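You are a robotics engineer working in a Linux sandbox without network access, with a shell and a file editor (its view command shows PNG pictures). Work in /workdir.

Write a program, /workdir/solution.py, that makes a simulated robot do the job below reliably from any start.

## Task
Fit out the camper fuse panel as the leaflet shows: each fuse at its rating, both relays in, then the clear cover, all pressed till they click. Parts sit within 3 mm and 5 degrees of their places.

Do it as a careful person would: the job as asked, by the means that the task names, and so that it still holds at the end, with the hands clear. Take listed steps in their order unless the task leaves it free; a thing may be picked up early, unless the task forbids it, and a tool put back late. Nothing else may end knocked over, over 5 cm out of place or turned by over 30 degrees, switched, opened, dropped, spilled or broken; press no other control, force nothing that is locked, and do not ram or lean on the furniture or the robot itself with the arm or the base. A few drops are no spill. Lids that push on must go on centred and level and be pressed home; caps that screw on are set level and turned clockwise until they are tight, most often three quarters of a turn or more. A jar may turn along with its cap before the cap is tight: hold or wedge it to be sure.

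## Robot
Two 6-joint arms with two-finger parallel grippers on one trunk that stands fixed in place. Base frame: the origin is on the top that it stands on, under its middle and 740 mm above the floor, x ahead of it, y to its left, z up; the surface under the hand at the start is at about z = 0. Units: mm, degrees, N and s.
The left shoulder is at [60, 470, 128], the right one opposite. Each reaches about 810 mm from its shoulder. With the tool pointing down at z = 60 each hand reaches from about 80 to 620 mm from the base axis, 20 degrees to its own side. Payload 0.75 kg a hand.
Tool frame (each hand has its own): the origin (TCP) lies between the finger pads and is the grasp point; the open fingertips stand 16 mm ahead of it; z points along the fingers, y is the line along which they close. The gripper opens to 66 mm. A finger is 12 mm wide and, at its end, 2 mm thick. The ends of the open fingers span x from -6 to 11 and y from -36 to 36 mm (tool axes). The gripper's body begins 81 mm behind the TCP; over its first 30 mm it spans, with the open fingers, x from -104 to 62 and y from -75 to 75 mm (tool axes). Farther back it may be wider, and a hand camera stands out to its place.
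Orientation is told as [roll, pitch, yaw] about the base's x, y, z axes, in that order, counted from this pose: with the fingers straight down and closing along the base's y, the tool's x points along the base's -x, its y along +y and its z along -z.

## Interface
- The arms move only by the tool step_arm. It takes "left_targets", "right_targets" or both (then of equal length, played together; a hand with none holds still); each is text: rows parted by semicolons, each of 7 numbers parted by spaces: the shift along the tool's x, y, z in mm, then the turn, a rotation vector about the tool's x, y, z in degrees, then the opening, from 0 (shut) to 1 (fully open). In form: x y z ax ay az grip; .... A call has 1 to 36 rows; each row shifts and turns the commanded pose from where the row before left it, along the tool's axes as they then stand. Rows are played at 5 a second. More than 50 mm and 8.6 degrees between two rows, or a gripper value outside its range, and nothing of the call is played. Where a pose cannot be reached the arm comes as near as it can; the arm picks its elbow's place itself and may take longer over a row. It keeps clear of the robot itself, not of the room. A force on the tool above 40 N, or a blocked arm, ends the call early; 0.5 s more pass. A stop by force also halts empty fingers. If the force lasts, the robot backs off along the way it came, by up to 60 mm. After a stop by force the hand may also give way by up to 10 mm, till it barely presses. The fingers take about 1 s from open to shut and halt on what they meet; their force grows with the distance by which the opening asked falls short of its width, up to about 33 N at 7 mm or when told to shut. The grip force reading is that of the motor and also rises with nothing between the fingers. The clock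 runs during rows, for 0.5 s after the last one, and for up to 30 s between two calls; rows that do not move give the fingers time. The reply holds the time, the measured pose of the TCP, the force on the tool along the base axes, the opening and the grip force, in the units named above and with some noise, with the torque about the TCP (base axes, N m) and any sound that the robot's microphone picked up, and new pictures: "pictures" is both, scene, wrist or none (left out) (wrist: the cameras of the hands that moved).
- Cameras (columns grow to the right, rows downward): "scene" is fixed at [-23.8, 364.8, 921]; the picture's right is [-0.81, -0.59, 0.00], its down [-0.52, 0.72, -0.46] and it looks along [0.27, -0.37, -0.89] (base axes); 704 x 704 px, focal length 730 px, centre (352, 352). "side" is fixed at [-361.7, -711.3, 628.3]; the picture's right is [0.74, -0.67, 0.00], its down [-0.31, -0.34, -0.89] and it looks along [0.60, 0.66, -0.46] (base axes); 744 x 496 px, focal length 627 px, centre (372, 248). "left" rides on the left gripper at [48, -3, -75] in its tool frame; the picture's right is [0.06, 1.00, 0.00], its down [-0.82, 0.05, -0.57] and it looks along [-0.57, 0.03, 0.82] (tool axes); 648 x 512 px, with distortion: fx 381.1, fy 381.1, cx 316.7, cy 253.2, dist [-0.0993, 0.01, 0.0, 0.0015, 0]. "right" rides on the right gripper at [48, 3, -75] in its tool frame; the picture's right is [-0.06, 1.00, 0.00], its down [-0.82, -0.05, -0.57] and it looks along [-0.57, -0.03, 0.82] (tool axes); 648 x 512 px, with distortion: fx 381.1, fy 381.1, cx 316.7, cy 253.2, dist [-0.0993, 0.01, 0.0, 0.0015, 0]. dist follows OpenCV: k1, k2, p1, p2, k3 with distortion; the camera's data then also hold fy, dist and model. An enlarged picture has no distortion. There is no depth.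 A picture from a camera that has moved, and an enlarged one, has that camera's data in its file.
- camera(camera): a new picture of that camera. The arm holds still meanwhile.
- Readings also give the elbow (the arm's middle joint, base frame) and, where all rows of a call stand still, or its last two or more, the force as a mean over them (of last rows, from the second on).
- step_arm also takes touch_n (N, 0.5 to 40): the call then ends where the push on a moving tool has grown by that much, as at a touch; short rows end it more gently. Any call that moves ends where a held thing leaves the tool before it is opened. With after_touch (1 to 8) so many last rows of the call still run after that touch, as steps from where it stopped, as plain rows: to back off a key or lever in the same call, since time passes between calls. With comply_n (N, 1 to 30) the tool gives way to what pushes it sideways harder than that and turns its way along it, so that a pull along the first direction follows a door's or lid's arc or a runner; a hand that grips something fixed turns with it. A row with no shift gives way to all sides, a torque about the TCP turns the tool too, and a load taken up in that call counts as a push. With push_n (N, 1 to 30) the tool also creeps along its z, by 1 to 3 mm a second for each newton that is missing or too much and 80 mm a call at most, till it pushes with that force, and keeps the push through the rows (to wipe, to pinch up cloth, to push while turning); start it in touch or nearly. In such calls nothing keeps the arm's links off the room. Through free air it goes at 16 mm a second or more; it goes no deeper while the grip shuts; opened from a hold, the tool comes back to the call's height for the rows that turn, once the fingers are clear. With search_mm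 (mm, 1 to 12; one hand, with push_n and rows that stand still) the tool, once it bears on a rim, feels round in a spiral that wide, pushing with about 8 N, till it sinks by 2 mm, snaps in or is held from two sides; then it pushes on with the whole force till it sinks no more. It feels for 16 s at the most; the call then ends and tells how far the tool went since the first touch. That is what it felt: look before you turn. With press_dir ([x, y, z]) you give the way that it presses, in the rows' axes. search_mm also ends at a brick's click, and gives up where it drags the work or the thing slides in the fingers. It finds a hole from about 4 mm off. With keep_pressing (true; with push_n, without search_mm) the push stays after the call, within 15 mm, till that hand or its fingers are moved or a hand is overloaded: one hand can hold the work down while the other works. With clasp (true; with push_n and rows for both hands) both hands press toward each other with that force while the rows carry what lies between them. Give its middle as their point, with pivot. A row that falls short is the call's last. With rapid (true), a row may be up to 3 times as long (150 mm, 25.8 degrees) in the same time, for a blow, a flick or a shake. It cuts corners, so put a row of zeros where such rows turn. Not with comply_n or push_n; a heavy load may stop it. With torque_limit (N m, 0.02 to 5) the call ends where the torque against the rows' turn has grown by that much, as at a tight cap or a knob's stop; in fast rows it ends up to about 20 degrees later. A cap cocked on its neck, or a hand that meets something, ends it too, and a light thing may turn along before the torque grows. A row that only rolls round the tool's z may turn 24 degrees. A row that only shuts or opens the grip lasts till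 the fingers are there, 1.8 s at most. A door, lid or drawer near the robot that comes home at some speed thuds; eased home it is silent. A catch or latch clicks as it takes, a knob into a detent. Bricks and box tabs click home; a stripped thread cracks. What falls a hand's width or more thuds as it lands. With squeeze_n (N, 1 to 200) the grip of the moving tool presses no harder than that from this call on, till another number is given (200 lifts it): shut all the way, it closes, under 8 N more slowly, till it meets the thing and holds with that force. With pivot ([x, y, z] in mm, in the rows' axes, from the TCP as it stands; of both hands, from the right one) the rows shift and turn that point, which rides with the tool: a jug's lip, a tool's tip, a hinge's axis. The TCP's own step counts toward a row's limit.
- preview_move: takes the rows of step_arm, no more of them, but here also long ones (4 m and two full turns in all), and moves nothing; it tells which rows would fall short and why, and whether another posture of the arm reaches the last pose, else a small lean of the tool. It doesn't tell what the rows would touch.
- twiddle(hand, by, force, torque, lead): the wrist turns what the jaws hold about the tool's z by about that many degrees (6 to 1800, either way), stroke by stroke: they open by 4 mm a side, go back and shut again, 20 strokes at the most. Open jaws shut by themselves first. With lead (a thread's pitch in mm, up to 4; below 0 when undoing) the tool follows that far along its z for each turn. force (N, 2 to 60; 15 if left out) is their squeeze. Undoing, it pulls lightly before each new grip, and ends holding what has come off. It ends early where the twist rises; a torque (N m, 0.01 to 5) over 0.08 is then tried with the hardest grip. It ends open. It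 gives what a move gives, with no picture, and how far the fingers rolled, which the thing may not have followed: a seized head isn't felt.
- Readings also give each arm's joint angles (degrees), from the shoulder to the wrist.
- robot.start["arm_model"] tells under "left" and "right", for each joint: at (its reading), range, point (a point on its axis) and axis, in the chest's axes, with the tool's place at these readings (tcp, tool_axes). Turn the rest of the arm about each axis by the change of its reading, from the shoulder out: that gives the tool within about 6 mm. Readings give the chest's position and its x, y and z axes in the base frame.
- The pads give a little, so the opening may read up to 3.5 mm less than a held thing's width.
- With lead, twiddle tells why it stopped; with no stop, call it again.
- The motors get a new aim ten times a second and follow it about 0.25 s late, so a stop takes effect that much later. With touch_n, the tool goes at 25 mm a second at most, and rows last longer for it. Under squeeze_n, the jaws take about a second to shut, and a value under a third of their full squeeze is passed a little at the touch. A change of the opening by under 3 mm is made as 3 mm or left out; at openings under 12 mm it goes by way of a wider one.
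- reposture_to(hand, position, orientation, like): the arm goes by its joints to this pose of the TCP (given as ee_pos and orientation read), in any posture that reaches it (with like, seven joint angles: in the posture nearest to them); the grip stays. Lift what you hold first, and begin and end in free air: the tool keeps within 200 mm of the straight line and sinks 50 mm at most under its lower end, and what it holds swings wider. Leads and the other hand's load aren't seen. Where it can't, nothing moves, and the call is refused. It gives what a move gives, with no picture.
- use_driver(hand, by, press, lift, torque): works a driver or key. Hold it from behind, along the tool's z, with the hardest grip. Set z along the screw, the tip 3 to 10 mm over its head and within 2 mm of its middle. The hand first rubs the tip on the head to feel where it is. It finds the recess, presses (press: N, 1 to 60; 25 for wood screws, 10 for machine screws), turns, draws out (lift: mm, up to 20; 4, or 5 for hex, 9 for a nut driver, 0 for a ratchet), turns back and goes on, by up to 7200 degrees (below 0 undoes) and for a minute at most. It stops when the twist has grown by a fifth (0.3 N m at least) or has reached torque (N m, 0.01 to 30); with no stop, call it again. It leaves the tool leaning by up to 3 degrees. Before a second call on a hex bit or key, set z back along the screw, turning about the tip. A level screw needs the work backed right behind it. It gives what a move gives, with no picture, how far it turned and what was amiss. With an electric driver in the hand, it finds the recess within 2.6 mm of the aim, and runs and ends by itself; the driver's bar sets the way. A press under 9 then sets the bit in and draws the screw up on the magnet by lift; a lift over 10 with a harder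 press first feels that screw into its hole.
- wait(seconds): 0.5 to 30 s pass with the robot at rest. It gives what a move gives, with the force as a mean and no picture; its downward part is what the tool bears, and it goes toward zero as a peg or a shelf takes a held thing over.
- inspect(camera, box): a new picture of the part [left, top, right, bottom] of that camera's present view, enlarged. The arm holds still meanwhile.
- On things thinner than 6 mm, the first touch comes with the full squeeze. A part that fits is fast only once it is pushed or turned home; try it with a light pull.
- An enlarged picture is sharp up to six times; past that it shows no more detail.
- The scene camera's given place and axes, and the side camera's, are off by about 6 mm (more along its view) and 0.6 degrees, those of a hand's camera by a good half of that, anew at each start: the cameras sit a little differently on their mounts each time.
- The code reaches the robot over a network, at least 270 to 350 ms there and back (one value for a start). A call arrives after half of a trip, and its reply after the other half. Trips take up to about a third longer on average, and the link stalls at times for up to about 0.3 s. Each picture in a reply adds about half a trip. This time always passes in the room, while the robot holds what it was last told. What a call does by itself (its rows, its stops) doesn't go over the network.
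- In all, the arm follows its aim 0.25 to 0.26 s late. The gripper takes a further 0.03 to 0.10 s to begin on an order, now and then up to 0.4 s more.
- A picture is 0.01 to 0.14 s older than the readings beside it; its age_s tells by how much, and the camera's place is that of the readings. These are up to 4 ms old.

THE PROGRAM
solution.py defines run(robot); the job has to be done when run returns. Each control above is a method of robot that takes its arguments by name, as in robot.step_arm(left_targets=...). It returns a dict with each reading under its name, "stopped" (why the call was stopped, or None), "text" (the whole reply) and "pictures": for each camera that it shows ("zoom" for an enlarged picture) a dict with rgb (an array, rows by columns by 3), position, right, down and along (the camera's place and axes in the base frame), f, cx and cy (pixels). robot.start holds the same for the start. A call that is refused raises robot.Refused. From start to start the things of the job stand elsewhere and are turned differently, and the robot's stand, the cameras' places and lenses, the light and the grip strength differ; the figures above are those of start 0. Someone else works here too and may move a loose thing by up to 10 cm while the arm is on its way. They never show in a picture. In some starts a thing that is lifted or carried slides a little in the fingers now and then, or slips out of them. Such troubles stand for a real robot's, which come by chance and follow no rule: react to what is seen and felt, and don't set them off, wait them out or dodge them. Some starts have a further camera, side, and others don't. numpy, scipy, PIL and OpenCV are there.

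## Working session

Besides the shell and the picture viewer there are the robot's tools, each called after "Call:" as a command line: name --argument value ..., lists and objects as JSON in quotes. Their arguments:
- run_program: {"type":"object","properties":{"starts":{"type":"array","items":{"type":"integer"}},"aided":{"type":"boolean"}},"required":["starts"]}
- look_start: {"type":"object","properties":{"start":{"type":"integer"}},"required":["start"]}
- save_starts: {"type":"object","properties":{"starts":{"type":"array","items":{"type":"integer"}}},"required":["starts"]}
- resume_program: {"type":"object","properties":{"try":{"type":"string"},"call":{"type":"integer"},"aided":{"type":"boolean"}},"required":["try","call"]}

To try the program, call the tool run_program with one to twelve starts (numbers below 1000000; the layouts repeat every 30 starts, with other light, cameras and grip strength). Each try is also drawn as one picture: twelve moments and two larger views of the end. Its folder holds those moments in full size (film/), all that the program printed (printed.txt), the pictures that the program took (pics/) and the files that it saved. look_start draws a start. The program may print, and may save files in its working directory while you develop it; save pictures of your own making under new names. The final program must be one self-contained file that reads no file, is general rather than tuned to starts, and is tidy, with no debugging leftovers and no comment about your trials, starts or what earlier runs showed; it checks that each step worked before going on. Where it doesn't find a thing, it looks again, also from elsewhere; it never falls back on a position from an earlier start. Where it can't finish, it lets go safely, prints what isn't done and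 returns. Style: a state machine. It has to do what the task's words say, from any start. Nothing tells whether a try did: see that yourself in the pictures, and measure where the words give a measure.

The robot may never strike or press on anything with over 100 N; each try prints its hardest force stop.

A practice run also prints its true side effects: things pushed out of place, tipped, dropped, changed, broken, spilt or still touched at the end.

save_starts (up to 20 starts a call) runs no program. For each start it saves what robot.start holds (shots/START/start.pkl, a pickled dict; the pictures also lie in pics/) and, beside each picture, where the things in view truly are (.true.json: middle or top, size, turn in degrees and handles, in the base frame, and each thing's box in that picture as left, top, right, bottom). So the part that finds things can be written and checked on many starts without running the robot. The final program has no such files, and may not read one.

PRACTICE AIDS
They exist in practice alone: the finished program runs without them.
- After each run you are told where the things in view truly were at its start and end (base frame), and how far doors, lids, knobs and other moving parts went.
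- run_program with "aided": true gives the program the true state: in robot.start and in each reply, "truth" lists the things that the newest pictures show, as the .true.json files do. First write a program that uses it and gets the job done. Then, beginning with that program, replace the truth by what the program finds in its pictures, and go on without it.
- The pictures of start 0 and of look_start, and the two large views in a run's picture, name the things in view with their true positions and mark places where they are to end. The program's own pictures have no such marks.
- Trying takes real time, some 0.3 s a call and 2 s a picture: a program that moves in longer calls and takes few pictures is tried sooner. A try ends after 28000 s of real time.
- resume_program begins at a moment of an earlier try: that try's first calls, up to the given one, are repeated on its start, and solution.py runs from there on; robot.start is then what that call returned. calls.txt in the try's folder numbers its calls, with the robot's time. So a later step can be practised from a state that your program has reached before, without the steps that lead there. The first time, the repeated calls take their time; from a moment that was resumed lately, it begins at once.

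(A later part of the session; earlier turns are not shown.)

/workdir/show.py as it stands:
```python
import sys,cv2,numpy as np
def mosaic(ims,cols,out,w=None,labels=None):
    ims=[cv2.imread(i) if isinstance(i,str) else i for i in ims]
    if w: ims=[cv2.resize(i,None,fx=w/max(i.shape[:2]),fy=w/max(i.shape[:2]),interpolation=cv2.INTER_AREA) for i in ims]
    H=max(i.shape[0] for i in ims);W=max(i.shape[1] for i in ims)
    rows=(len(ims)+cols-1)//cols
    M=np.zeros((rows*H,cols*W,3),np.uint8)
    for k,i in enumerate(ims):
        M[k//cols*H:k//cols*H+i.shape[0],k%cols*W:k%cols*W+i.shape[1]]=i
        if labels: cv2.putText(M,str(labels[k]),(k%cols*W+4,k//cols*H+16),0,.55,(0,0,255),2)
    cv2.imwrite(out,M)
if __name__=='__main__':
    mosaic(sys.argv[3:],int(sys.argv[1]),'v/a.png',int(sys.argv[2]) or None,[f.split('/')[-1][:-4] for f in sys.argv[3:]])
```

```bash
cd /workdir; python sm.py 033_start5 033_start8 033_start10 033_start11 | cut -c1-900
```

```text
== 033_start5
30 A fuse t=0: STA0 SUR3 CAL22 LOC39 q.56 r0>0/0.4 PIC41 slip(4d,1mm) INS56 seek(0.8,-0.2,z6.3) PRE69 snap h0.6/F25
50 A fuse t=200: LOC86 q.87 r0>0/0.0 PIC88 INS100 seek(0.8,-0.6,z4.3) PRE111 snap h0.3/F27
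20 A fuse t=296: LOC130 q.76 r-20>-20/0.5 PIC132 INS145 seek(-0.3,-0.3,z4.2) PRE156 snap h-0.3/F25
60 A fuse t=375: LOC172 q.67 r-28>-28/1.0 PIC174 !again LOC177 q.72 r-28>-28/1.0 PIC180 LOC190 q.75 r-28>-28/1.0 PIC193 !again LOC196 q.74 r-28>-28/1.0 PIC198 !again LOC200 q.70 r-28>-28/1.0 PIC202 LOC211 q.72 r-28>-28/1.0 PIC214 !again LOC217 q.74 r-28>-28/1.0 PIC219 !again LOC222 q.74 r-28>-28/1.0 PIC224 !again LOC227 q.74 r-28>-28/1.0 PIC230 !again LOC232 q.74 r-28>-28/1.0 PIC234 !again LOC236 q.74 r-28>-28/1.0 PIC238 !again LOC240 q.74 r-28>-28/1.0 PIC243 !again LOC246 q.75 r-28>-28/1.0 PIC248 !again LOC250 q.72 r-28>-28/1.0 PIC253 !again FIN255 <<Not done: 60 A fuse>> <<Not done: 40 A fuse>> <<Not done: first relay>> <<Not done: second relay>> <<Not done: cover>>
== 033_start8
30 A fuse t=0: STA0 SUR3 CAL22 LOC35 q.69 r0>0/0.4 PIC37 INS52 seek(-0.7,1.1,z5.0) PRE66 snap h0.2/F23
50 A fuse t=181: LOC80 q.91 r0>0/0.0 PIC82 INS94 snap seek(-1.5,1.1,z0.2) PRE107 h0.6/F22
20 A fuse t=263: LOC118 q.57 r10>10/0.1 PIC120 INS133 seek(-1.0,0.3,z3.9) PRE145 snap h0.4/F26
60 A fuse t=354: LOC161 q.63 r20>20/0.5 PIC163 INS178 seek(-0.9,-0.3,z4.5) PRE193 snap h-0.2/F26
40 A fuse t=448: LOC211 q.89 r0>0/0.0 PIC213 INS224 t/o seek(-0.7,0.5,z4.7) PRE238 snap h-0.4/F25
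first relay t=538: LOC260 q.74 r0>0/4.0S PIC262 slip(6d,6mm) SET276 LOC288 q.76 r45>-45/2.8 PIC290 slip(10d,4mm) INS301 t/o slip(4d,3mm) seek(-2.0,-0.4,z2.7) PRE315 h1.6/F34 PRE339 h1.5/F34 PRE365 h1.2/F34 LOC389 q.38 SUR391 LOC410 q.00 LOC412 q.00 LOC414 q.00 LOC416 q.17 SUR419 LOC438 q.00 LOC440 q.20 LOC442 q.00 LOC444 q.82 r45>-45/2.9 PIC446 !again LOC450 q.34 SUR452 LOC472 q.00 LOC474 q.00 FIN476 <<Not done: first relay>> <<Not done: second relay>> <<Not done: cover>>
== 033_start10
30 A fuse t=0: STA0 SUR3 CAL22 LOC39 q.58 l0>0/0.0 PIC41 INS54 seek(-0.7,-0.5,z2.8) PRE67 snap h-0.0/F23
50 A fuse t=186: LOC81 q.81 l0>0/0.0 PIC83 INS96 seek(-0.7,-0.7,z4.5) PRE107 snap h0.3/F26
20 A fuse t=258: LOC123 q.91 l0>0/0.0 PIC125 LOC134 q.91 l0>0/0.0 PIC136 INS149 seek(-0.6,-0.5,z3.3) PRE165 snap h0.7/F25
60 A fuse t=364: LOC181 q.76 l0>0/0.0 PIC183 INS198 slip(7d,2mm) seek(-0.2,0.4,z8.0) PRE213 snap h0.1/F25
40 A fuse t=454: LOC228 q.93 l-10>-10/0.1 PIC230 INS245 slip(4d,1mm) seek(0.1,0.5,z7.0) PRE258 snap h-0.3/F26
first relay t=549: LOC278 q.86 l0>0/4.5S PIC280 SET295 LOC306 q.70 r45>-45/3.0 PIC309 slip(4d,2mm) INS326 t/o seek(0.2,-0.4,z4.7) STOP PRE342 snap h-0.3/F26
second relay t=746: LOC359 q.66 r0>0/4.0S PIC361 SET375 LOC385 q.83 r45>-45/2.5 PIC387 INS401 slip(8d,3mm) seek(-0.2,-0.2,z7.1) PRE414 snap h0.1/F25
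cover t=890: LOC432 q.69 r0>0/0.0 PIC434 q.56 r0>0/0.0 PIC436 q.51 r0>0/0.0 PIC438 q.51 r0>0/0.0 PIC440 q.59 r0>0/0.0 PIC442 q.58 r0>0/0.0 PIC444 q.57 r0>0/0.0 PIC446 q.57 r0>0/0.0 PIC448 q.50 r0>0/0.0 PIC450 q.56 r0>0/0.0 PIC452 q.50 r0>0/0.0 PIC454 q.54 r0>0/0.0 PIC456 q.50 r0>0/0.0 PIC458 q.54 r10>10/0.1 PIC460 q.50 FIN462 <<Not done: cover>>
== 033_start11
30 A fuse t=0: STA0 SUR3 CAL22 LOC39 q.68 l0>0/0.0 PIC41 INS52 seek(0.1,1.0,z7.1) PRE64 snap h0.2/F26
50 A fuse t=173: LOC77 q.89 l10>10/0.1 PIC79 INS92 t/o seek(-0.0,0.9,z4.9) PRE106 snap h-0.9/F25
20 A fuse t=262: LOC124 q.87 l-10>-10/0.1 PIC126 INS140 t/o seek(1.1,0.5,z4.3) PRE153 snap h0.4/F32
60 A fuse t=365: LOC175 q.62 l-20>-20/0.5 PIC177 INS191 seek(1.2,-3.3,z7.7) PRE201 snap h0.6/F30
40 A fuse t=469: LOC229 q.91 r0>0/0.4 PIC231 slip(1d,3mm) INS245 t/o seek(0.4,0.7,z4.9) PRE257 snap h0.2/F26
first relay t=571: LOC278 q.84 r45>-45/2.5 PIC280 INS292 t/o seek(-1.0,0.3,z3.0) PRE308 snap h0.8/F25
second relay t=673: LOC323 q.81 l0>0/4.2S PIC325 SET338 LOC348 q.79 r-35>55/3.1 PIC350 INS365 t/o slip(4d,1mm) seek(0.2,1.6,z5.2) PRE382 snap h0.3/F26
cover t=850: LOC399 q.87 r0>0/0.0 PIC401 q.98 LOC410 q.93 r0>0/0.0 PIC412 q.99 INS423 slip(0d,11mm) seek(-0.4,-16.8,z3.1) slip(2d,8mm) seek(0.3,-9.2,z3.8) slip(10d,11mm) seek(0.9,-4.5,z17.9) slip(10d,7mm) seek(-2.4,-7.4,z17.7) t/o !held seek(4.4,2.5,z7.9) t/o !held seek(-0.2,4.7,z-0.9) PRE490 h-39.5/F34 PRE519 STOP h-39.4/F31 PRE537 STOP h-40.0/F31 SUR561 LOC580 q.54 SUR582 LOC601 q.65 r10>10/6.7 PIC603 q.91 r0>0/7.1 PIC606 q.97 r0>0/6.0 PIC609 q.96 LOC619 q.59 r10>10/8.0 PIC621 q.94 r0>0/7.0 PIC624 q.95 r0>0/6.0 PIC627 q.97 LOC637 q.56 r0>0/8.7 PIC639 q.95 FIN641 <<Not done: cover>>
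```

```bash
cd /workdir; python sm.py 033_start4 033_start6 033_start7 033_start12 | cut -c1-400
```

```text
== 033_start4
30 A fuse t=0: STA0 SUR3 CAL22 LOC38 q.64 l0>0/0.0 PIC40 INS53 seek(1.0,-0.8,z4.5) PRE65 snap h0.9/F26
50 A fuse t=190: LOC81 q.87 l10>10/0.1 PIC83 INS94 seek(0.9,0.9,z6.1) PRE107 snap h-0.2/F26
20 A fuse t=266: LOC123 q.92 l20>20/0.5 PIC125 INS136 seek(0.8,0.9,z5.6) PRE149 snap h-0.3/F25
60 A fuse t=344: LOC163 q.68 l-20>-20/0.8 PIC165 INS177 seek(1.0,-0.8,z4.4) PRE188 snap h0.5/F26
40 A fuse t=427: LOC206 q.89 r0>0/0.4 PIC208 INS222 seek(1.5,0.1,z4.2) PRE234 snap h0.3/F26
first relay t=520: LOC251 q.86 r-20>-20/8.0S PIC253 SET265 LOC277 q.72 r45>-45/4.0S PIC279 slip(11d,6mm) slip(4d,2mm) slip(14d,7mm) SET294 LOC306 q.80 r0>0/0.0 PIC308 INS322 t/o seek(0.8,0.0,z4.8) PRE336 snap h-0.6/F25
second relay t=746: LOC351 q.63 r0>0/4.2S PIC353 SET365 LOC375 q.76 r55>-35/2.7 PIC377 <<EXC Halted ['pick:1915', 'go:1738', 'travel:1619'] [ 259.37 -461.46   54.85] 41.9>> REC378 SUR379 LOC399 q.78 r55>-35/2.7 PIC402 STOP LOC412 q.82 r55>-35/2.7 PIC414 slip(5d,3mm) slip(6d,3mm) INS428 seek(0.7,0.7,z6.5) PRE439 snap h-0.5/F27
cover t=985: LOC456 q.85 r10>10/0.1 PIC458 q.98 slip(1d,3mm) INS469 snap slip(2d,3mm) seek(0.4,1.6,z0.7) PRE483 h-0.2/F22
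 t=1067: FIN496
== 033_start6
30 A fuse t=0: STA0 SUR3 CAL22 LOC39 q.74 l0>0/0.0 PIC41 INS55 seek(0.5,1.0,z6.4) PRE69 snap h-0.0/F25
50 A fuse t=188: LOC84 q.88 l10>10/0.2 PIC86 INS99 seek(-0.8,0.1,z6.4) PRE111 snap h-0.7/F25
20 A fuse t=261: LOC125 q.84 l-20>-20/0.5 PIC127 INS141 seek(0.3,1.1,z4.7) PRE157 snap h0.4/F25
60 A fuse t=347: LOC173 q.72 r-20>-20/0.9 PIC175 INS190 seek(-0.3,-0.6,z5.7) PRE203 snap h0.3/F25
40 A fuse t=436: LOC220 q.89 r0>0/0.0 PIC222 INS237 seek(-0.8,-1.1,z5.5) PRE250 snap h0.0/F26
first relay t=529: LOC267 q.84 r45>-45/2.5 PIC269 INS285 seek(-0.6,-0.7,z6.0) PRE300 snap h0.3/F25
second relay t=638: LOC317 q.78 r45>-45/4.0S PIC319 SET332 LOC343 q.87 r0>0/0.0 PIC345 INS356 seek(-1.2,-1.3,z5.7) PRE369 snap h0.5/F26
cover t=769: LOC386 q.93 r0>0/0.0 PIC388 q.99 INS402 slip(1d,3mm) seek(-0.3,2.7,z0.0) PRE414 snap h0.2/F25
 t=868: FIN432
== 033_start7
30 A fuse t=0: STA0 SUR3 CAL22 LOC39 q.68 l-10>-10/0.1 PIC41 INS55 seek(-0.1,-0.8,z5.8) PRE69 snap h-0.1/F25
50 A fuse t=196: LOC84 q.90 l20>20/0.5 PIC86 INS97 seek(1.2,-0.0,z5.8) PRE111 snap h-0.4/F25
20 A fuse t=274: LOC128 q.87 l-20>-20/0.9 PIC130 INS141 seek(-0.0,-0.3,z5.3) PRE156 snap h0.4/F25
60 A fuse t=364: LOC173 q.82 l-28>-28/1.4 PIC175 LOC184 q.76 l-28>-28/1.4 PIC186 SUR188 LOC207 q.84 r28>28/1.4 PIC209 INS220 seek(0.2,-1.9,z5.8) PRE233 snap h-0.9/F25
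40 A fuse t=521: LOC249 q.88 r0>0/0.0 PIC251 INS264 seek(0.2,-1.8,z7.0) PRE277 snap h0.4/F23
first relay t=592: LOC291 q.95 r45>-45/4.0S PIC293 SET306 LOC317 q.84 r0>0/0.0 PIC319 INS332 t/o seek(0.8,0.6,z4.6) PRE346 snap h1.0/F23
second relay t=747: LOC364 q.77 r0>0/6.2S PIC366 SET378 LOC389 q.84 r-35>55/2.7 PIC391 slip(5d,2mm) INS403 seek(0.1,0.5,z7.3) PRE416 snap h-0.4/F26
cover t=896: LOC433 q.90 r0>0/0.0 PIC435 q.98 INS449 snap seek(0.9,-0.1,z-0.6) PRE460 h-0.3/F22
 t=967: FIN471
== 033_start12
30 A fuse t=0: STA0 SUR3 CAL22 LOC39 q.74 l0>0/0.0 PIC41 INS54 t/o seek(1.5,-0.1,z4.3) PRE74 snap h0.3/F26
50 A fuse t=204: LOC93 q.86 l10>10/0.1 PIC95 INS107 slip(6d,2mm) seek(0.9,0.9,z7.6) PRE120 snap h0.1/F27
20 A fuse t=281: LOC140 q.92 l-10>-10/0.3 PIC142 INS153 seek(0.3,-2.1,z6.2) PRE164 snap h0.8/F26
60 A fuse t=354: LOC180 q.73 l-20>-20/0.5 PIC182 slip(4d,2mm) INS197 t/o seek(1.1,-1.4,z4.0) PRE209 snap h0.6/F26
40 A fuse t=458: LOC226 q.81 r20>20/0.9 PIC228 LOC238 q.92 r20>20/0.5 PIC240 INS252 seek(0.2,-1.5,z7.5) PRE264 snap h-0.3/F25
first relay t=567: LOC282 q.82 r45>-45/2.5 PIC284 INS299 seek(1.5,0.4,z6.3) PRE314 snap h0.3/F26
second relay t=674: LOC331 q.69 r0>0/4.2S PIC333 SET346 LOC359 q.81 r-35>55/2.7 PIC361 PUT373 SET375 LOC386 q.67 r55>-35/2.7 PIC388 INS404 t/o seek(1.5,0.1,z4.5) PRE419 snap h0.7/F25
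cover t=894: LOC437 q.81 r0>0/0.0 PIC439 q.89 INS453 slip(1d,3mm) seek(0.9,-0.5,z0.4) PRE464 snap h-0.6/F23
 t=985: FIN481
```

```bash
cd /workdir && ls && wc -l src/*.py dev.py lib.py && cat src/n_job.py
```

```text
base.py
dev.py
dev_old.py
e.py
ed.py
lib.py
m1.py
m2.py
m3.py
m4.py
m5.py
mk.sh
p1.py
pics
runs
shots
show.py
sm.py
solution.py
src
src_bak1
start0
t1.py
t10.py
t11.py
t12.py
t13.py
t14.py
t15.py
t16.py
t17.py
t18.py
t19.py
t2.py
t20.py
t21.py
t22.py
t23.py
t24.py
t25.py
t26.py
t27.py
t28.py
t29.py
t3.py
t30.py
t31.py
t32.py
t33.py
t34.py
t4.py
t4b.py
t5.py
t6.py
t7.py
t8.py
t9.py
v
    68 src/a_geom.py
   148 src/b_view.py
   103 src/c_panel.py
   212 src/d_shape.py
    61 src/e_colour.py
    41 src/f_parts.py
   235 src/g_find.py
    78 src/h_kin.py
   261 src/i_arm.py
    38 src/j_room.py
   128 src/k_bench.py
   189 src/l_plan.py
   122 src/m_moves.py
   373 src/n_job.py
   120 dev.py
    68 lib.py
  2245 total

# ---------------------------------------------------------------------------
# The job, as a state machine: each state is a method that names the next one
# ---------------------------------------------------------------------------
# Overview poses: x, the distance out to the arm's side, and tilt.
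SURVEY_POSES = {"left": [(325, 170, 12), (240, 170, 0), (200, 170, -20)],
                "right": [(325, 420, 12), (240, 420, 0), (200, 420, -20),
                          (200, 130, -20), (240, 130, 0), (325, 130, 12)]}
# Views of the panel, as for the left arm: yaw, tilt, where along the panel, distance.
PANEL_VIEWS = [(0, 20, 20, 230), (60, -15, 60, 220), (-70, 25, 30, 200), (-90, 0, 50, 230)]
AIMS = [(0, 0), (0, 0), (0, 2), (0, -2), (2, 0), (-2, 0)]
PRESSES = [(14, 0), (20, 0), (23, 0), (25, 3), (26, -3), (27, 5), (28, -5), (29, 7), (30, -7), (31, 7), (32, -7), (33, 0), (34, 0)]
MOST_VISITS = {"survey": 5, "calibrate": 3, "locate": 14, "plan": 14, "insert": 7, "press": 9}


class Dropped(Exception):
    """The part is no longer in the hand."""


class Job:
    def __init__(self, robot):
        self.robot = robot
        self.arms = [Arm(robot, side) for side in ("left", "right")]
        self.bench = Bench(self.arms)
        self.arm = None
        self.part = self.bench.parts[0]
        self.plan_made = self.grip = self.panel_here = None
        self.views = []
        self.calibrated = self.stale = False
        self.clicks_before = 0
        self.visits = collections.Counter()

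    def run(self, state="start"):
        while state != "done":
            self.visits[state] += 1
            if self.visits[state] > MOST_VISITS.get(state, 20) and state != "finish":
                state = "finish"
            state = self.step(state)
        for part in self.bench.parts:
            if not part.fitted:
                print("Not done:", part.name)

    def step(self, state):
        try:
            return getattr(self, state)()
        except (Halted, Dropped, self.robot.Refused):
            return "done" if state == "finish" else "recover"

    # --- shared moves ------------------------------------------------------
    def go(self, target):
        """Moves the working arm, and makes sure that what it carries is still there."""
        held = self.part if self.grip else None
        load = apply(self.grip.hold, held.shape.hull) if held else None
        travel(self.arm, target, self.bench.blocks(without=held), load)
        self.check_grip()

    def slide(self, target, step=8.0):
        if self.arm.move(target, step)["stopped"]:
            raise Halted
        self.check_grip()

    def withdraw(self, target):
        """Goes from a touch back into free air."""
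        if self.arm.move(target, 6, learn=False)["stopped"]:
            raise Halted
        self.arm.anchor()
        self.check_grip()

    def check_grip(self):
        if self.grip and self.arm.width < self.grip.width - 6:
            raise Dropped

    def park(self):
        self.go(tool_pose((300, self.arm.linkage.shoulder[1], 280), 0))

    def use(self, arm):
        if self.arm not in (None, arm):
            self.park()
        self.arm = arm

    def go_to_view(self, point, distance, yaws=range(0, 360, 30)):
        """Brings a hand's camera to look at a point; tells whether one could."""
        def poses(arm):
            return [aimed(arm, point, distance + more, yaw, tilt)
                    for yaw in yaws for tilt in (0, 15, -15, 30) for more in (0, -25)]
        found = nearest_pose(self.arms, self.arm, poses, self.bench.blocks(), 66, 12)
        if found:
            self.use(found[0])
            self.arm.opening = FULL_OPENING
            self.go(found[1])
        return found is not None

    def sight_panel(self, view, guesses):
        """Notes how this hand's camera sees the panel; gives the pose seen, or None."""
        tracks = [track_panel(view, guess, 18, (8, 8, 8, 30, 30, 30)) for guess in guesses]
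        tracks = [track for track in tracks if track and len(track[1]) >= 6]
        if not tracks:
            return None
        pose, _, firmness = max(tracks, key=lambda track: len(track[1]))
        view.arm.sightings.append(sighting(view, pose, firmness))
        return pose

    def look_at(self, pose):
        """A close picture of the part, which is believed to have this pose."""
        shape = self.part.shape
        return self.arm.look() if shape is COVER else self.arm.look(shape.centre(pose), 35)

    def measure_hold(self):
        """Sees how the part sits between the fingers."""
        arm, part = self.arm, self.part
        view = self.look_at(arm.pose @ self.grip.hold)
        hold = find_held(view, part.colour, part.shape, self.grip.hold)
        if hold is not None:
            self.grip = Grip(hold, self.grip.width, spare=9)
        return hold is not None

    def can_place(self, pose):
        planner = Planner(self.bench, self.arms, self.arm, self.part)
        return planner.strain(self.arm, self.grip, shift(z=4) @ pose, -SLACK) < np.inf

    def clicks(self):
        return sum(arm.clicks for arm in self.arms)

    def let_go(self):
        arm = self.arm
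        arm.push(2)
        self.part.pose = arm.pose @ self.grip.hold
        opening, self.grip = self.grip.opening, None
        arm.grip(opening, 3)
        self.withdraw(arm.pose @ shift(z=-STAND_OFF))

    # --- states ------------------------------------------------------------
    def start(self):
        for self.arm in reversed(self.arms):
            self.slide(shift(x=-25, z=max(0, 270 - self.arm.pose[2, 3])) @ self.arm.pose, 25)
            if self.arm is not self.arms[0]:
                self.park()
        return "survey"

    def survey(self):
        """Takes pictures that together show the whole bench."""
        self.views = []
        for arm in sorted(self.arms, key=lambda arm: arm is not self.arm):
            self.use(arm)
            arm.opening = FULL_OPENING
            outward = np.sign(arm.linkage.shoulder[1])
            sway = 25 * (self.visits["survey"] % 3 - 1)
            for x, y, tilt in SURVEY_POSES[arm.side]:
                self.go(tool_pose((x, outward * y + sway, 315), 0, tilt))
                self.views.append(arm.look())
        return "read" if self.calibrated else "calibrate"

    def calibrate(self):
        """Finds the panel, and learns from views of it what each arm's readings are off by."""
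        bench = self.bench
        for arm in self.arms:
            own = [view for view in self.views if view.arm is arm]
            arm.bench_colour, arm.sightings = bench_colour(own), []
            arm.find_fingers(own)
        for view in self.views:
            view.arm.place_view(view)
        seen = None
        for view in reversed(self.views):
            if seen is None:
                seen = self.sight_panel(view, panel_guesses(view))
        if seen is None:
            return "survey"
        bench.panel = calibrate(self.arms, flat(*seen[:2, 3], yaw_of(seen)))
        bench.find_leaflet([view.arm.place_view(view) for view in self.views])
        for arm in sorted(self.arms, key=lambda arm: arm is not self.arm):
            self.use(arm)
            outward = np.sign(arm.linkage.shoulder[1])
            for yaw, tilt, along, distance in PANEL_VIEWS:
                poses = [aimed(arm, apply(bench.panel, (0, outward * (along + more), DECK_Z)),
                               distance, outward * yaw, tilt) for more in (0, 40, 80, 120)]
                poses = [pose for pose in poses if awkwardness(arm, pose) < np.inf
                         and bench.blocks().room_for(pose, hand_points(66)) > 25]
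                if not poses:
                    continue
                self.go(poses[0])
                self.views.append(arm.look())
                steps = (0, -22, 22) if len(arm.sightings) < 3 else (0,)
                if self.sight_panel(self.views[-1], [bench.panel @ shift(x, y) for x in steps
                                                     for y in steps]) is not None:
                    bench.panel = calibrate(self.arms, bench.panel)
        for arm in self.arms:
            arm.sightings = []
        for view in self.views:
            self.sight_panel(view.arm.place_view(view), [bench.panel])
        bench.panel = calibrate(self.arms, bench.panel)
        self.calibrated = all(len(arm.sightings) >= 2 for arm in self.arms)
        return "read" if self.calibrated else "survey"

    def read(self):
        self.bench.read([view.arm.place_view(view) for view in self.views])
        self.views, self.stale = [], False
        return "locate"

    def locate(self):
        """Looks closely at the part that is next."""
        part, shape = self.part, self.part.shape
        if part.pose is None:
            return "survey"
        centre, quality = shape.centre(part.pose), 0.0
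        if shape is COVER:
            if self.go_to_view(centre, 290, [yaw_of(part.pose) + turn for turn in
                                             (0, 180, 25, -25, 155, 205)]):
                view = self.bench.hide_pale(self.arm.look())
                pose, quality = find_cover(view, level(shape, part.pose), 35)
        elif self.go_to_view(centre, 170):
            view = self.bench.hide_fitted(self.arm.look(centre, 48))
            pose, quality = find_part(view, part.colour, shape, centre, 28, self.bench.support)
        if quality > (0.55 if self.visits["survey"] < 2 else 0.45):
            part.pose, part.rough = pose, False
            in_socket = self.bench.in_socket(part, pose) and self.visits["press"] % 6 != 3
            return "press" if in_socket else "plan"
        if self.stale or not part.other_places:
            return "survey"
        part.pose, part.rough = shape.placed(np.eye(4), part.other_places.pop(0)), True
        return "locate"

    def plan(self):
        self.plan_made = Planner(self.bench, self.arms, self.arm, self.part).plan()
        return "pick" if self.plan_made else "survey" if self.visits["survey"] < 2 else "finish"

    def pick(self):
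        part, shape, grip = self.part, self.part.shape, self.plan_made.grip
        self.use(self.plan_made.arm)
        arm = self.arm
        arm.opening, self.stale = grip.opening, True
        self.go(grip.tool(part.pose) @ shift(z=-STAND_OFF))
        if shape is not COVER:
            pose = find_again(self.look_at(part.pose), part.colour, shape, part.pose)
        elif self.bench.in_socket(part, part.pose):
            pose = part.pose
        else:
            pose = find_again(self.bench.hide_pale(arm.look()), part.colour, shape, part.pose)
        if pose is None:
            return "locate"
        change, part.pose = twist(inv(part.pose) @ pose), pose
        if norm(change[:3]) > 8 or norm(change[3:]) > 12:
            return "plan"
        tool = grip.tool(pose)
        self.slide(tool @ shift(z=-22))
        self.slide(tool, 4)
        if arm.settle(tool) < 4:
            hold = inv(arm.pose) @ pose
            arm.grip(0, 6, squeeze_n=14 if shape is COVER else 200)
            if abs(arm.width - grip.width + 1) < 4:
                self.grip = Grip(centred(shape, hold), grip.width, spare=9)
                if self.measure_hold():
                    self.withdraw(shift(z=STAND_OFF) @ arm.pose)
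                    return "carry"
        self.grip = None
        arm.grip(grip.opening, 3)
        self.slide(arm.pose @ shift(z=-STAND_OFF))
        return "locate"

    def carry(self):
        """Brings the part over its place, and sees whether it has slid on the way."""
        plan = self.plan_made
        self.measure_hold()
        if self.can_place(plan.target):
            self.go(shift(z=30) @ self.grip.tool(plan.target))
            self.measure_hold()
        if not self.can_place(plan.target):
            return "put_aside"
        return "insert" if plan.final else "set_down"

    def put_aside(self):
        """Plans to set the part down wherever the present grip allows."""
        self.part.pose = self.arm.pose @ self.grip.hold
        planner = Planner(self.bench, self.arms, self.arm, self.part)
        self.plan_made = planner.by_station([(0.0, self.arm, self.grip)], Plan())
        if self.plan_made is None:
            return "insert"
        self.go(shift(z=30) @ self.grip.tool(self.plan_made.target))
        self.measure_hold()
        return "set_down"

    def set_down(self):
        part, rest = self.part, self.plan_made.target
        foot = apply(inv(rest), part.shape.centre(rest) * [1, 1, 0])
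        descent = Descent(self.arm, self.grip.tool(rest), apply(self.grip.hold, foot))
        descent.touch()
        self.arm.push(7)
        self.let_go()
        part.pose, part.other_places = rest, []
        return "locate"

    def insert(self):
        """Feels the part into its socket, far enough for it to stand by itself."""
        arm, part, shape = self.arm, self.part, self.part.shape
        view = arm.look().without(arm.pose @ self.grip.hold, shape.all_points)
        track = track_panel(view, self.bench.panel, 5, (1, 1, 1, 3, 3, 3))
        seat = self.bench.seat_for(part, arm.pose @ self.grip.hold, track and track[0])
        self.clicks_before = self.clicks()
        for aim in AIMS:
            entry = shift(*aim, shape.travel) @ seat
            tip = apply(self.grip.hold, (0, 0, -shape.pin_length))
            descent = Descent(arm, self.grip.tool(entry), tip)
            descent.touch(1.5)
            arm.seek(3, 10)
            self.check_grip()
            self.measure_hold()
            error = twist(inv(seat) @ arm.pose @ self.grip.hold)
            print("     SEEK", error, "tip", apply(arm.pose @ self.grip.hold, (0, 0, -shape.pin_length)) - seat[:3, 3])
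            if self.bench.in_socket(part, arm.pose @ self.grip.hold):
                self.let_go()
                return "press"
            self.withdraw(shift(z=24) @ descent.target)
            if not self.can_place(seat):
                break
        return "put_aside"

    def press(self):
        """Presses the part home with the tips of the shut fingers."""
        part, shape = self.part, self.part.shape
        seat = self.bench.panel @ part.seat
        along = (0, 70, -70)[(self.visits["press"] - 1) % 3] if shape is COVER else 0
        poses = [tool_pose(apply(seat, (0, along, shape.high[2] + 30)), yaw_of(seat) + yaw, tilt)
                 for yaw in (90, -90) for tilt in (0, 10, -10, 20, -20)]
        poses = [pose @ shift(*-fingertip(pose)) for pose in poses]
        found = nearest_pose(self.arms, self.arm, lambda arm: poses, self.bench.blocks(without=part), 0, 0)
        if found is None:
            return "finish"
        arm, above = found
        self.use(arm)
        arm.opening = 0
        self.go(above)
        arm.grip(0, 2)
        proud = np.clip(part.pose[2, 3] - seat[2, 3], 1, shape.travel)
        descent = Descent(arm, shift(z=proud - 30) @ above, fingertip(above))
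        descent.touch()
        middle = descent.offset
        for force, sway in PRESSES:
            clicked = self.clicks() > self.clicks_before
            aside = 3 * (middle - descent.offset) * [1, 1, 0] + seat[:3, 1] * sway * (not clicked)
            if arm.push(22 if clicked else force, descent.point, aside)["stopped"] or clicked:
                break
        height, clicked = descent.height + proud, self.clicks() > self.clicks_before
        print("     PRESS height", height, "clicks", self.clicks() - self.clicks_before)
        arm.push(0)
        self.withdraw(above)
        if abs(height) < (2 if clicked else 0.8):
            part.pose, part.fitted = seat, True
            return "next_part"
        part.pose = shift(z=height) @ seat
        return "press" if self.visits["press"] % 3 else "plan" if shape is COVER else "locate"

    def next_part(self):
        self.visits.clear()
        self.part = next((part for part in self.bench.parts if not part.fitted), None)
        return "locate" if self.part else "finish"

    def recover(self):
        """After a stop or a drop: up and away, then on from what is seen."""
        arm = self.arm
        if self.grip and arm.width < self.grip.width - 6:
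            self.grip = None
        arm.move(shift(z=45) @ arm.pose)
        return "carry" if self.grip else "survey"

    def finish(self):
        if self.grip and self.put_aside() == "set_down":
            self.set_down()
        self.arm.opening = FULL_OPENING
        self.park()
        return "done"


def run(robot):
    Job(robot).run()
```

```bash
cd /workdir && cat src/m_moves.py src/l_plan.py
```

```text
# ---------------------------------------------------------------------------
# Getting about
# ---------------------------------------------------------------------------
RELUCTANCE = [0.1, 2.0, 0.1, 0.5, 0.1, 0.1]  # to use a joint for fine moves
# Ways round obstacles: how far the hand rises, and how far it draws back to its shoulder.
DETOURS = [(0, 0), (30, 0), (65, 0), (65, 60), (120, 0), (120, 90), (190, 60), (150, 180), (230, 180)]


def joint_path(arm, stops, pace):
    """Joint readings, one for each row, that ease from each stop to the next."""
    path = []
    for a, b in zip(stops, stops[1:]):
        way = twist(inv(arm.linkage.pose(a)) @ arm.linkage.pose(b))
        rows = max(abs(b - a).max() / 4.5, norm(way[:3]) / 4.5, norm(way[3:]) / 24) / pace
        count = int(rows + 1.5 * min(rows, 1)) + 1
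        path += [a + (b - a) * (1 - np.cos(np.pi * i / count)) / 2 for i in range(1, count + 1)]
    return path


def path_room(arm, path, blocks, points):
    """The least room to spare along a path; less is asked for near its ends."""
    poses = [arm.true_pose(q) for q in path]
    room = []
    for q, pose in zip(path, poses):
        elbow, wrist = arm.linkage.chain(q)[1][2:4]
        forearm = np.linspace(elbow, wrist, 6)
        room.append(min(blocks.room_for(pose, points), blocks.gaps(forearm).min() - 35))
    places = np.array([pose[:3, 3] for pose in poses])
    wanted = np.min([np.full(len(path), 15.0)] + [
        room[end] - 1 + 0.25 * norm(places - places[end], axis=1) for end in (0, -1)], axis=0)
    return (room - wanted).min()


def travel(arm, target, blocks, load=None):
    """Takes the hand, and the points of its load, to a pose by a way that is clear."""
    points = hand_points(int(max(arm.width, arm.opening)))
    if load is not None:
        points = np.vstack([points, np.c_[load, np.zeros(len(load))]])
    first, last = arm.q, arm.joints_for(target, strict=False)
    best = (-np.inf, None)
    for rise, back in DETOURS:
        stops = [first]
        for pose in (arm.pose, target) if rise else ():
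            inward = (arm.linkage.shoulder - pose[:3, 3]) * [1, 1, 0]
            via = shift(*(inward / norm(inward) * min(back, norm(inward) - 200) + rise * UP)) @ pose
            stops.append(arm.joints_for(via, strict=False, longest=592))
        if any(q[4] < 5 for q in stops[1:]):
            continue
        path = joint_path(arm, stops + [last], 1.0 if load is None else 0.75)
        room = path_room(arm, [first] + path, blocks, points)
        if room > best[0]:
            best = (room, path)
        if room >= 0:
            break
    if arm.follow(best[1], hold=2)["stopped"] or norm((arm.pose - target)[:3, 3]) > 20:
        raise Halted


def aimed(arm, point, distance, yaw, tilt):
    """The tool pose from which the hand's camera sees a point clear of the fingers."""
    tool = tool_pose((0, 0, 0), yaw, tilt)
    camera = tool @ arm.camera
    ray = camera[:3, :3] @ (0, -0.36, 1)
    return shift(*(point - camera[:3, 3] - ray / norm(ray) * distance)) @ tool


def nearest_pose(arms, active, poses_for, blocks, opening, room):
    """Of some tool poses, the arm and pose that are easiest to get to; None if there are none."""
    best = (np.inf, None)
    for arm in arms:
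        for tool in poses_for(arm):
            cost = awkwardness(arm, tool)
            if cost < best[0]:
                cost += abs(arm.joints_for(tool) - arm.q).max() / 150 if arm is active else 1.5
                if cost < best[0] and blocks.room_for(tool, hand_points(opening)) > room:
                    best = (cost, (arm, tool))
    return best[1]


class Descent:
    """Brings a point of the tool straight down onto its place.

    The joints stick and slip, so the command is only ever shifted by what is still missing.
    """

    def __init__(self, arm, target, point):
        self.arm, self.target, self.point = arm, target, point

    @property
    def offset(self):
        return apply(self.arm.pose, self.point) - apply(self.target, self.point)

    @property
    def height(self):
        return self.offset[2]

    def nudge(self, way, turn):
        """Shifts the command so as to move the point this way and turn the tool by this much."""
        arm = self.arm
        tool, places, axes = arm.linkage.chain(arm.q)
        levers = np.cross(axes, apply(tool, self.point) - places)
        motion = np.vstack([np.radians(levers.T), 0.5 * axes.T, np.diag(RELUCTANCE)])
        turns = np.linalg.lstsq(motion, np.r_[way, 0.5 * turn, np.zeros(6)], rcond=None)[0]
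        if arm.send([arm.linkage.pose(arm.angles(arm.command) + turns)], 1)["stopped"]:
            raise Halted

    def touch(self, lowest=0.6):
        """Lowers the point till it is at this height over its place, or something stops it."""
        arm = self.arm
        for height in (22, 12) if self.height < 22 else (12,):
            if arm.move(shift(z=height) @ self.target, 5)["stopped"]:
                raise Halted
        unloaded, unspent = arm.force[2], 0.0
        for _ in range(16):
            before = self.offset
            if before[2] < lowest or unspent > 7 or (unspent > 2 and arm.force[2] > max(unloaded, 2) + 8):
                break
            step = 2.5 if before[2] > 6 else 1.5
            self.nudge(np.r_[-0.7 * before[:2], -step], 0.3 * rotvec(self.target @ inv(arm.pose)))
            sunk = before[2] - self.height
            unspent = max(0.0, unspent + step - 2 * sunk)

# ---------------------------------------------------------------------------
# Choosing an arm and a grip, and a place to set a part down if one grip can't do
# ---------------------------------------------------------------------------
STEEPEST = 56.0
STAND_OFF = 35.0
PROUD = 5.0
GOOD_ENOUGH = 4.0
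TOPPLE = 12.0
SLACK = 3.0  # allowed for a part that is set down a little off its place


class Grip:
    """`hold` is the part's pose in the tool's axes."""

    def __init__(self, hold, width, cost=0.0, spare=14):
        self.hold, self.width, self.cost = hold, width, cost
        self.opening = int(width + spare)

    def tool(self, pose):
        return pose @ inv(self.hold)


@functools.lru_cache(maxsize=None)
def grips_for(shape, up):
    """The grips on a shape that rests with `up`, in its own axes, pointing up."""
    up = np.array(up) / norm(up)
    lowest = (shape.points @ up).min()
    tips = np.array([(x, 0, 16) for x in FINGER_SECTIONS[0][1:3]])
    angles = (0, 10, 20) if shape is COVER else (0, 10, 20, 28, 35, 45, 55, 70, 90, 135, 145, 180)
    found = []
    for axis, angle, flip in itertools.product((0, 1), {*angles, *(-a for a in angles)}, (1, -1)):
        closing = flip * np.eye(3)[axis]
        ahead = rot(angle * np.eye(3)[axis]) @ -UP
        width = shape.size[axis]
        if (width > FULL_OPENING - 10 or abs(closing @ up) > 0.5
                or -ahead @ up < np.cos(np.radians(STEEPEST))):
            continue
        turn = np.c_[np.cross(closing, ahead), closing, ahead]
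        for along in (0, -30, 30) if shape is COVER else (0,):
            pad = np.array([0, along, shape.high[2] - {FUSE: 8, RELAY: 12, COVER: 13}[shape]])
            tool = frame(turn, pad) @ shift(*-PAD)
            raised = max(0.0, lowest + 0.8 - (apply(tool, tips) @ up).min())
            cost = abs(along) / 40 + (3 if width < 15 else 0) + (0.3 if axis else 0)
            tool = shift(*(raised * up)) @ tool
            found.append(Grip(inv(tool), width, cost))
            if -ahead @ up > 0.99:
                found.append(Grip(inv(tool), width, cost + 1, spare=7))
            if -ahead @ up > 0.99 and shape is RELAY:
                found += [Grip(inv(tool @ shift(z=-15)), width, cost + 2 + 1 / spare, spare)
                          for spare in (7, 12)]
    return found


def lean_of(tool):
    return np.degrees(np.arccos(np.clip(-tool[2, 2], -1, 1)))


def awkwardness(arm, tool, slack=0):
    """How badly a tool pose suits an arm; infinite if it is out of reach, or within `slack` of it."""
    q = arm.joints_for(tool, margin=7 + slack, longest=592 - 2 * slack)
    if q is None or q[4] < 14 + slack:
        return np.inf
    return ramp(q[2], 50, 30) + ramp(q[4], 35, 14) + (lean_of(tool) / 40) ** 2


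def strain(arm, tool, opening, blocks, slack):
    """The cost of working at a tool pose, with the ways to it from above and from behind."""
    if lean_of(tool) > STEEPEST + 1:
        return np.inf
    cost = awkwardness(arm, tool, slack)
    if cost < np.inf:
        cost = max(cost, awkwardness(arm, shift(z=STAND_OFF) @ tool, slack),
                   awkwardness(arm, tool @ shift(z=-STAND_OFF), slack))
    if cost < np.inf:
        room = min(blocks.room_for(tool @ shift(z=-back), hand_points(opening)) for back in (0, 12))
        cost += 0 if room > 0 else 3 - 2 * room if room > 0.7 * slack - 2.5 else np.inf
    return cost


class Plan:
    """Which arm takes a part how, and the pose to which it brings it."""

    def __init__(self, cost=np.inf, arm=None, grip=None, target=None):
        self.cost, self.arm, self.grip, self.target = cost, arm, grip, target
        self.final = False


class Planner:
    def __init__(self, bench, arms, active, part):
        self.bench, self.arms, self.active, self.part = bench, arms, active, part
        self.shape = part.shape
        self.blocks = bench.blocks(without=part)
        self.goals = [shift(z=PROUD) @ bench.panel @ part.seat @ twin for twin in self.shape.twins]
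        self.endings, self.standings = {}, {}

    def grips(self, pose):
        return grips_for(self.shape, tuple(pose[2, :3].round(1)))

    def strain(self, arm, grip, pose, slack=0):
        return strain(arm, grip.tool(pose), grip.opening, self.blocks, slack)

    def ending(self, arm, grip):
        if (arm, grip) not in self.endings:
            self.endings[arm, grip] = min(((self.strain(arm, grip, goal), goal) for goal in self.goals),
                                          key=lambda item: item[0])
        return self.endings[arm, grip]

    def direct(self, pose, slack=0):
        """The best way from this pose into the panel with one grip."""
        best = Plan()
        for arm, grip in itertools.product(self.arms, self.grips(pose)):
            cost, goal = self.ending(arm, grip)
            cost += grip.cost + (0 if arm is self.active else 0.4)
            if cost < best.cost:
                cost += self.strain(arm, grip, pose, slack)
                if cost < best.cost:
                    best = Plan(cost, arm, grip, goal)
        best.final = True
        return best

    def stands(self):
        """Poses in which the part could stand upright, each with the cost of going on from it."""
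        return [(rest, self.direct(rest, SLACK).cost)
                for station in itertools.islice(self.stations(), 12)
                for rest in station if rest[2, 2] > 0.9]

    def standing(self, arm, grip):
        """The cost of standing the part up with this grip, and of going on from there."""
        if (arm, grip) not in self.standings:
            self.standings[arm, grip] = min(
                [self.strain(arm, grip, shift(z=2) @ rest, 1) + onward
                 for rest, onward in self.stands if onward < np.inf], default=np.inf)
        return self.standings[arm, grip]

    def prospect(self, pose):
        """The cost of going on from this pose: into the panel, or else by standing it up."""
        if any(norm((pose - other)[:3, 3]) < 25 and norm(rotvec(inv(other) @ pose)) < 20
               for other in self.part.rests):
            return np.inf
        if self.shape is FUSE and pose[2, 2] > 0.9:
            return TOPPLE
        cost = self.direct(pose, SLACK).cost
        if cost == np.inf and self.shape is RELAY and abs(pose[2, 2]) < 0.5:
            cost = 3 + min([self.strain(arm, grip, pose, SLACK) + self.standing(arm, grip)
                            for arm in self.arms for grip in self.grips(pose)
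                            if grip.hold[2, 2] < -0.5 and self.standing(arm, grip) < np.inf],
                           default=np.inf)
        return cost

    def stations(self):
        """For each of some bare places, nearest first, the poses in which the part could rest."""
        shape, here = self.shape, self.shape.centre(self.part.pose)
        turns = [(0, 0, 0), (90, 0, 0), (-90, 0, 0), (0, 90, 0), (0, -90, 0)]
        rests = [frame(turn) for turn in turns[:{COVER: 1, FUSE: 3, RELAY: 5}[shape]]]
        ring = np.array([turn_z(yaw)[:, 0] * r for yaw in range(0, 360, 30) for r in (0, 32)])
        places = [np.array([x, y, 0.0]) for x in range(140, 480, 40) for y in range(-480, 340, 40)]
        for place in sorted(places, key=lambda place: norm(place - here)):
            if self.bench.is_bare(place + ring) and self.blocks.gaps(place + ring + 15 * UP).min() > 12:
                poses = [shape.placed(flat(0, 0, yaw) @ rest, place)
                         for rest in rests for yaw in range(0, 360, 30)]
                yield [shift(z=-apply(pose, shape.all_points)[:, 2].min()) @ pose for pose in poses]

    def by_station(self, picks, best):
        """Improves on a plan by setting the part down on the way, with one of these picks."""
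        for tried, station in enumerate(self.stations()):
            if not picks or tried > 40 or (tried > 6 and best.cost < picks[0][0] + GOOD_ENOUGH + 1):
                break
            for rest in station:
                usable = [pick for pick in picks if lean_of(pick[2].tool(rest)) < STEEPEST]
                onward = 1.5 + self.prospect(rest) if usable else np.inf
                for cost, arm, grip in usable:
                    if cost + onward < best.cost:
                        cost += onward + self.strain(arm, grip, shift(z=2) @ rest)
                        if cost < best.cost:
                            best = Plan(cost, arm, grip, rest)
        return best if best.cost < np.inf else None

    def plan(self):
        pose = self.part.pose
        best = self.direct(pose)
        if best.cost < GOOD_ENOUGH:
            return best
        self.part.rests.append(pose)
        picks = [(self.strain(arm, grip, pose) + grip.cost, arm, grip)
                 for arm in self.arms for grip in self.grips(pose)]
        picks.sort(key=lambda pick: pick[0])
        return self.by_station([pick for pick in picks if pick[0] < np.inf], best)
```

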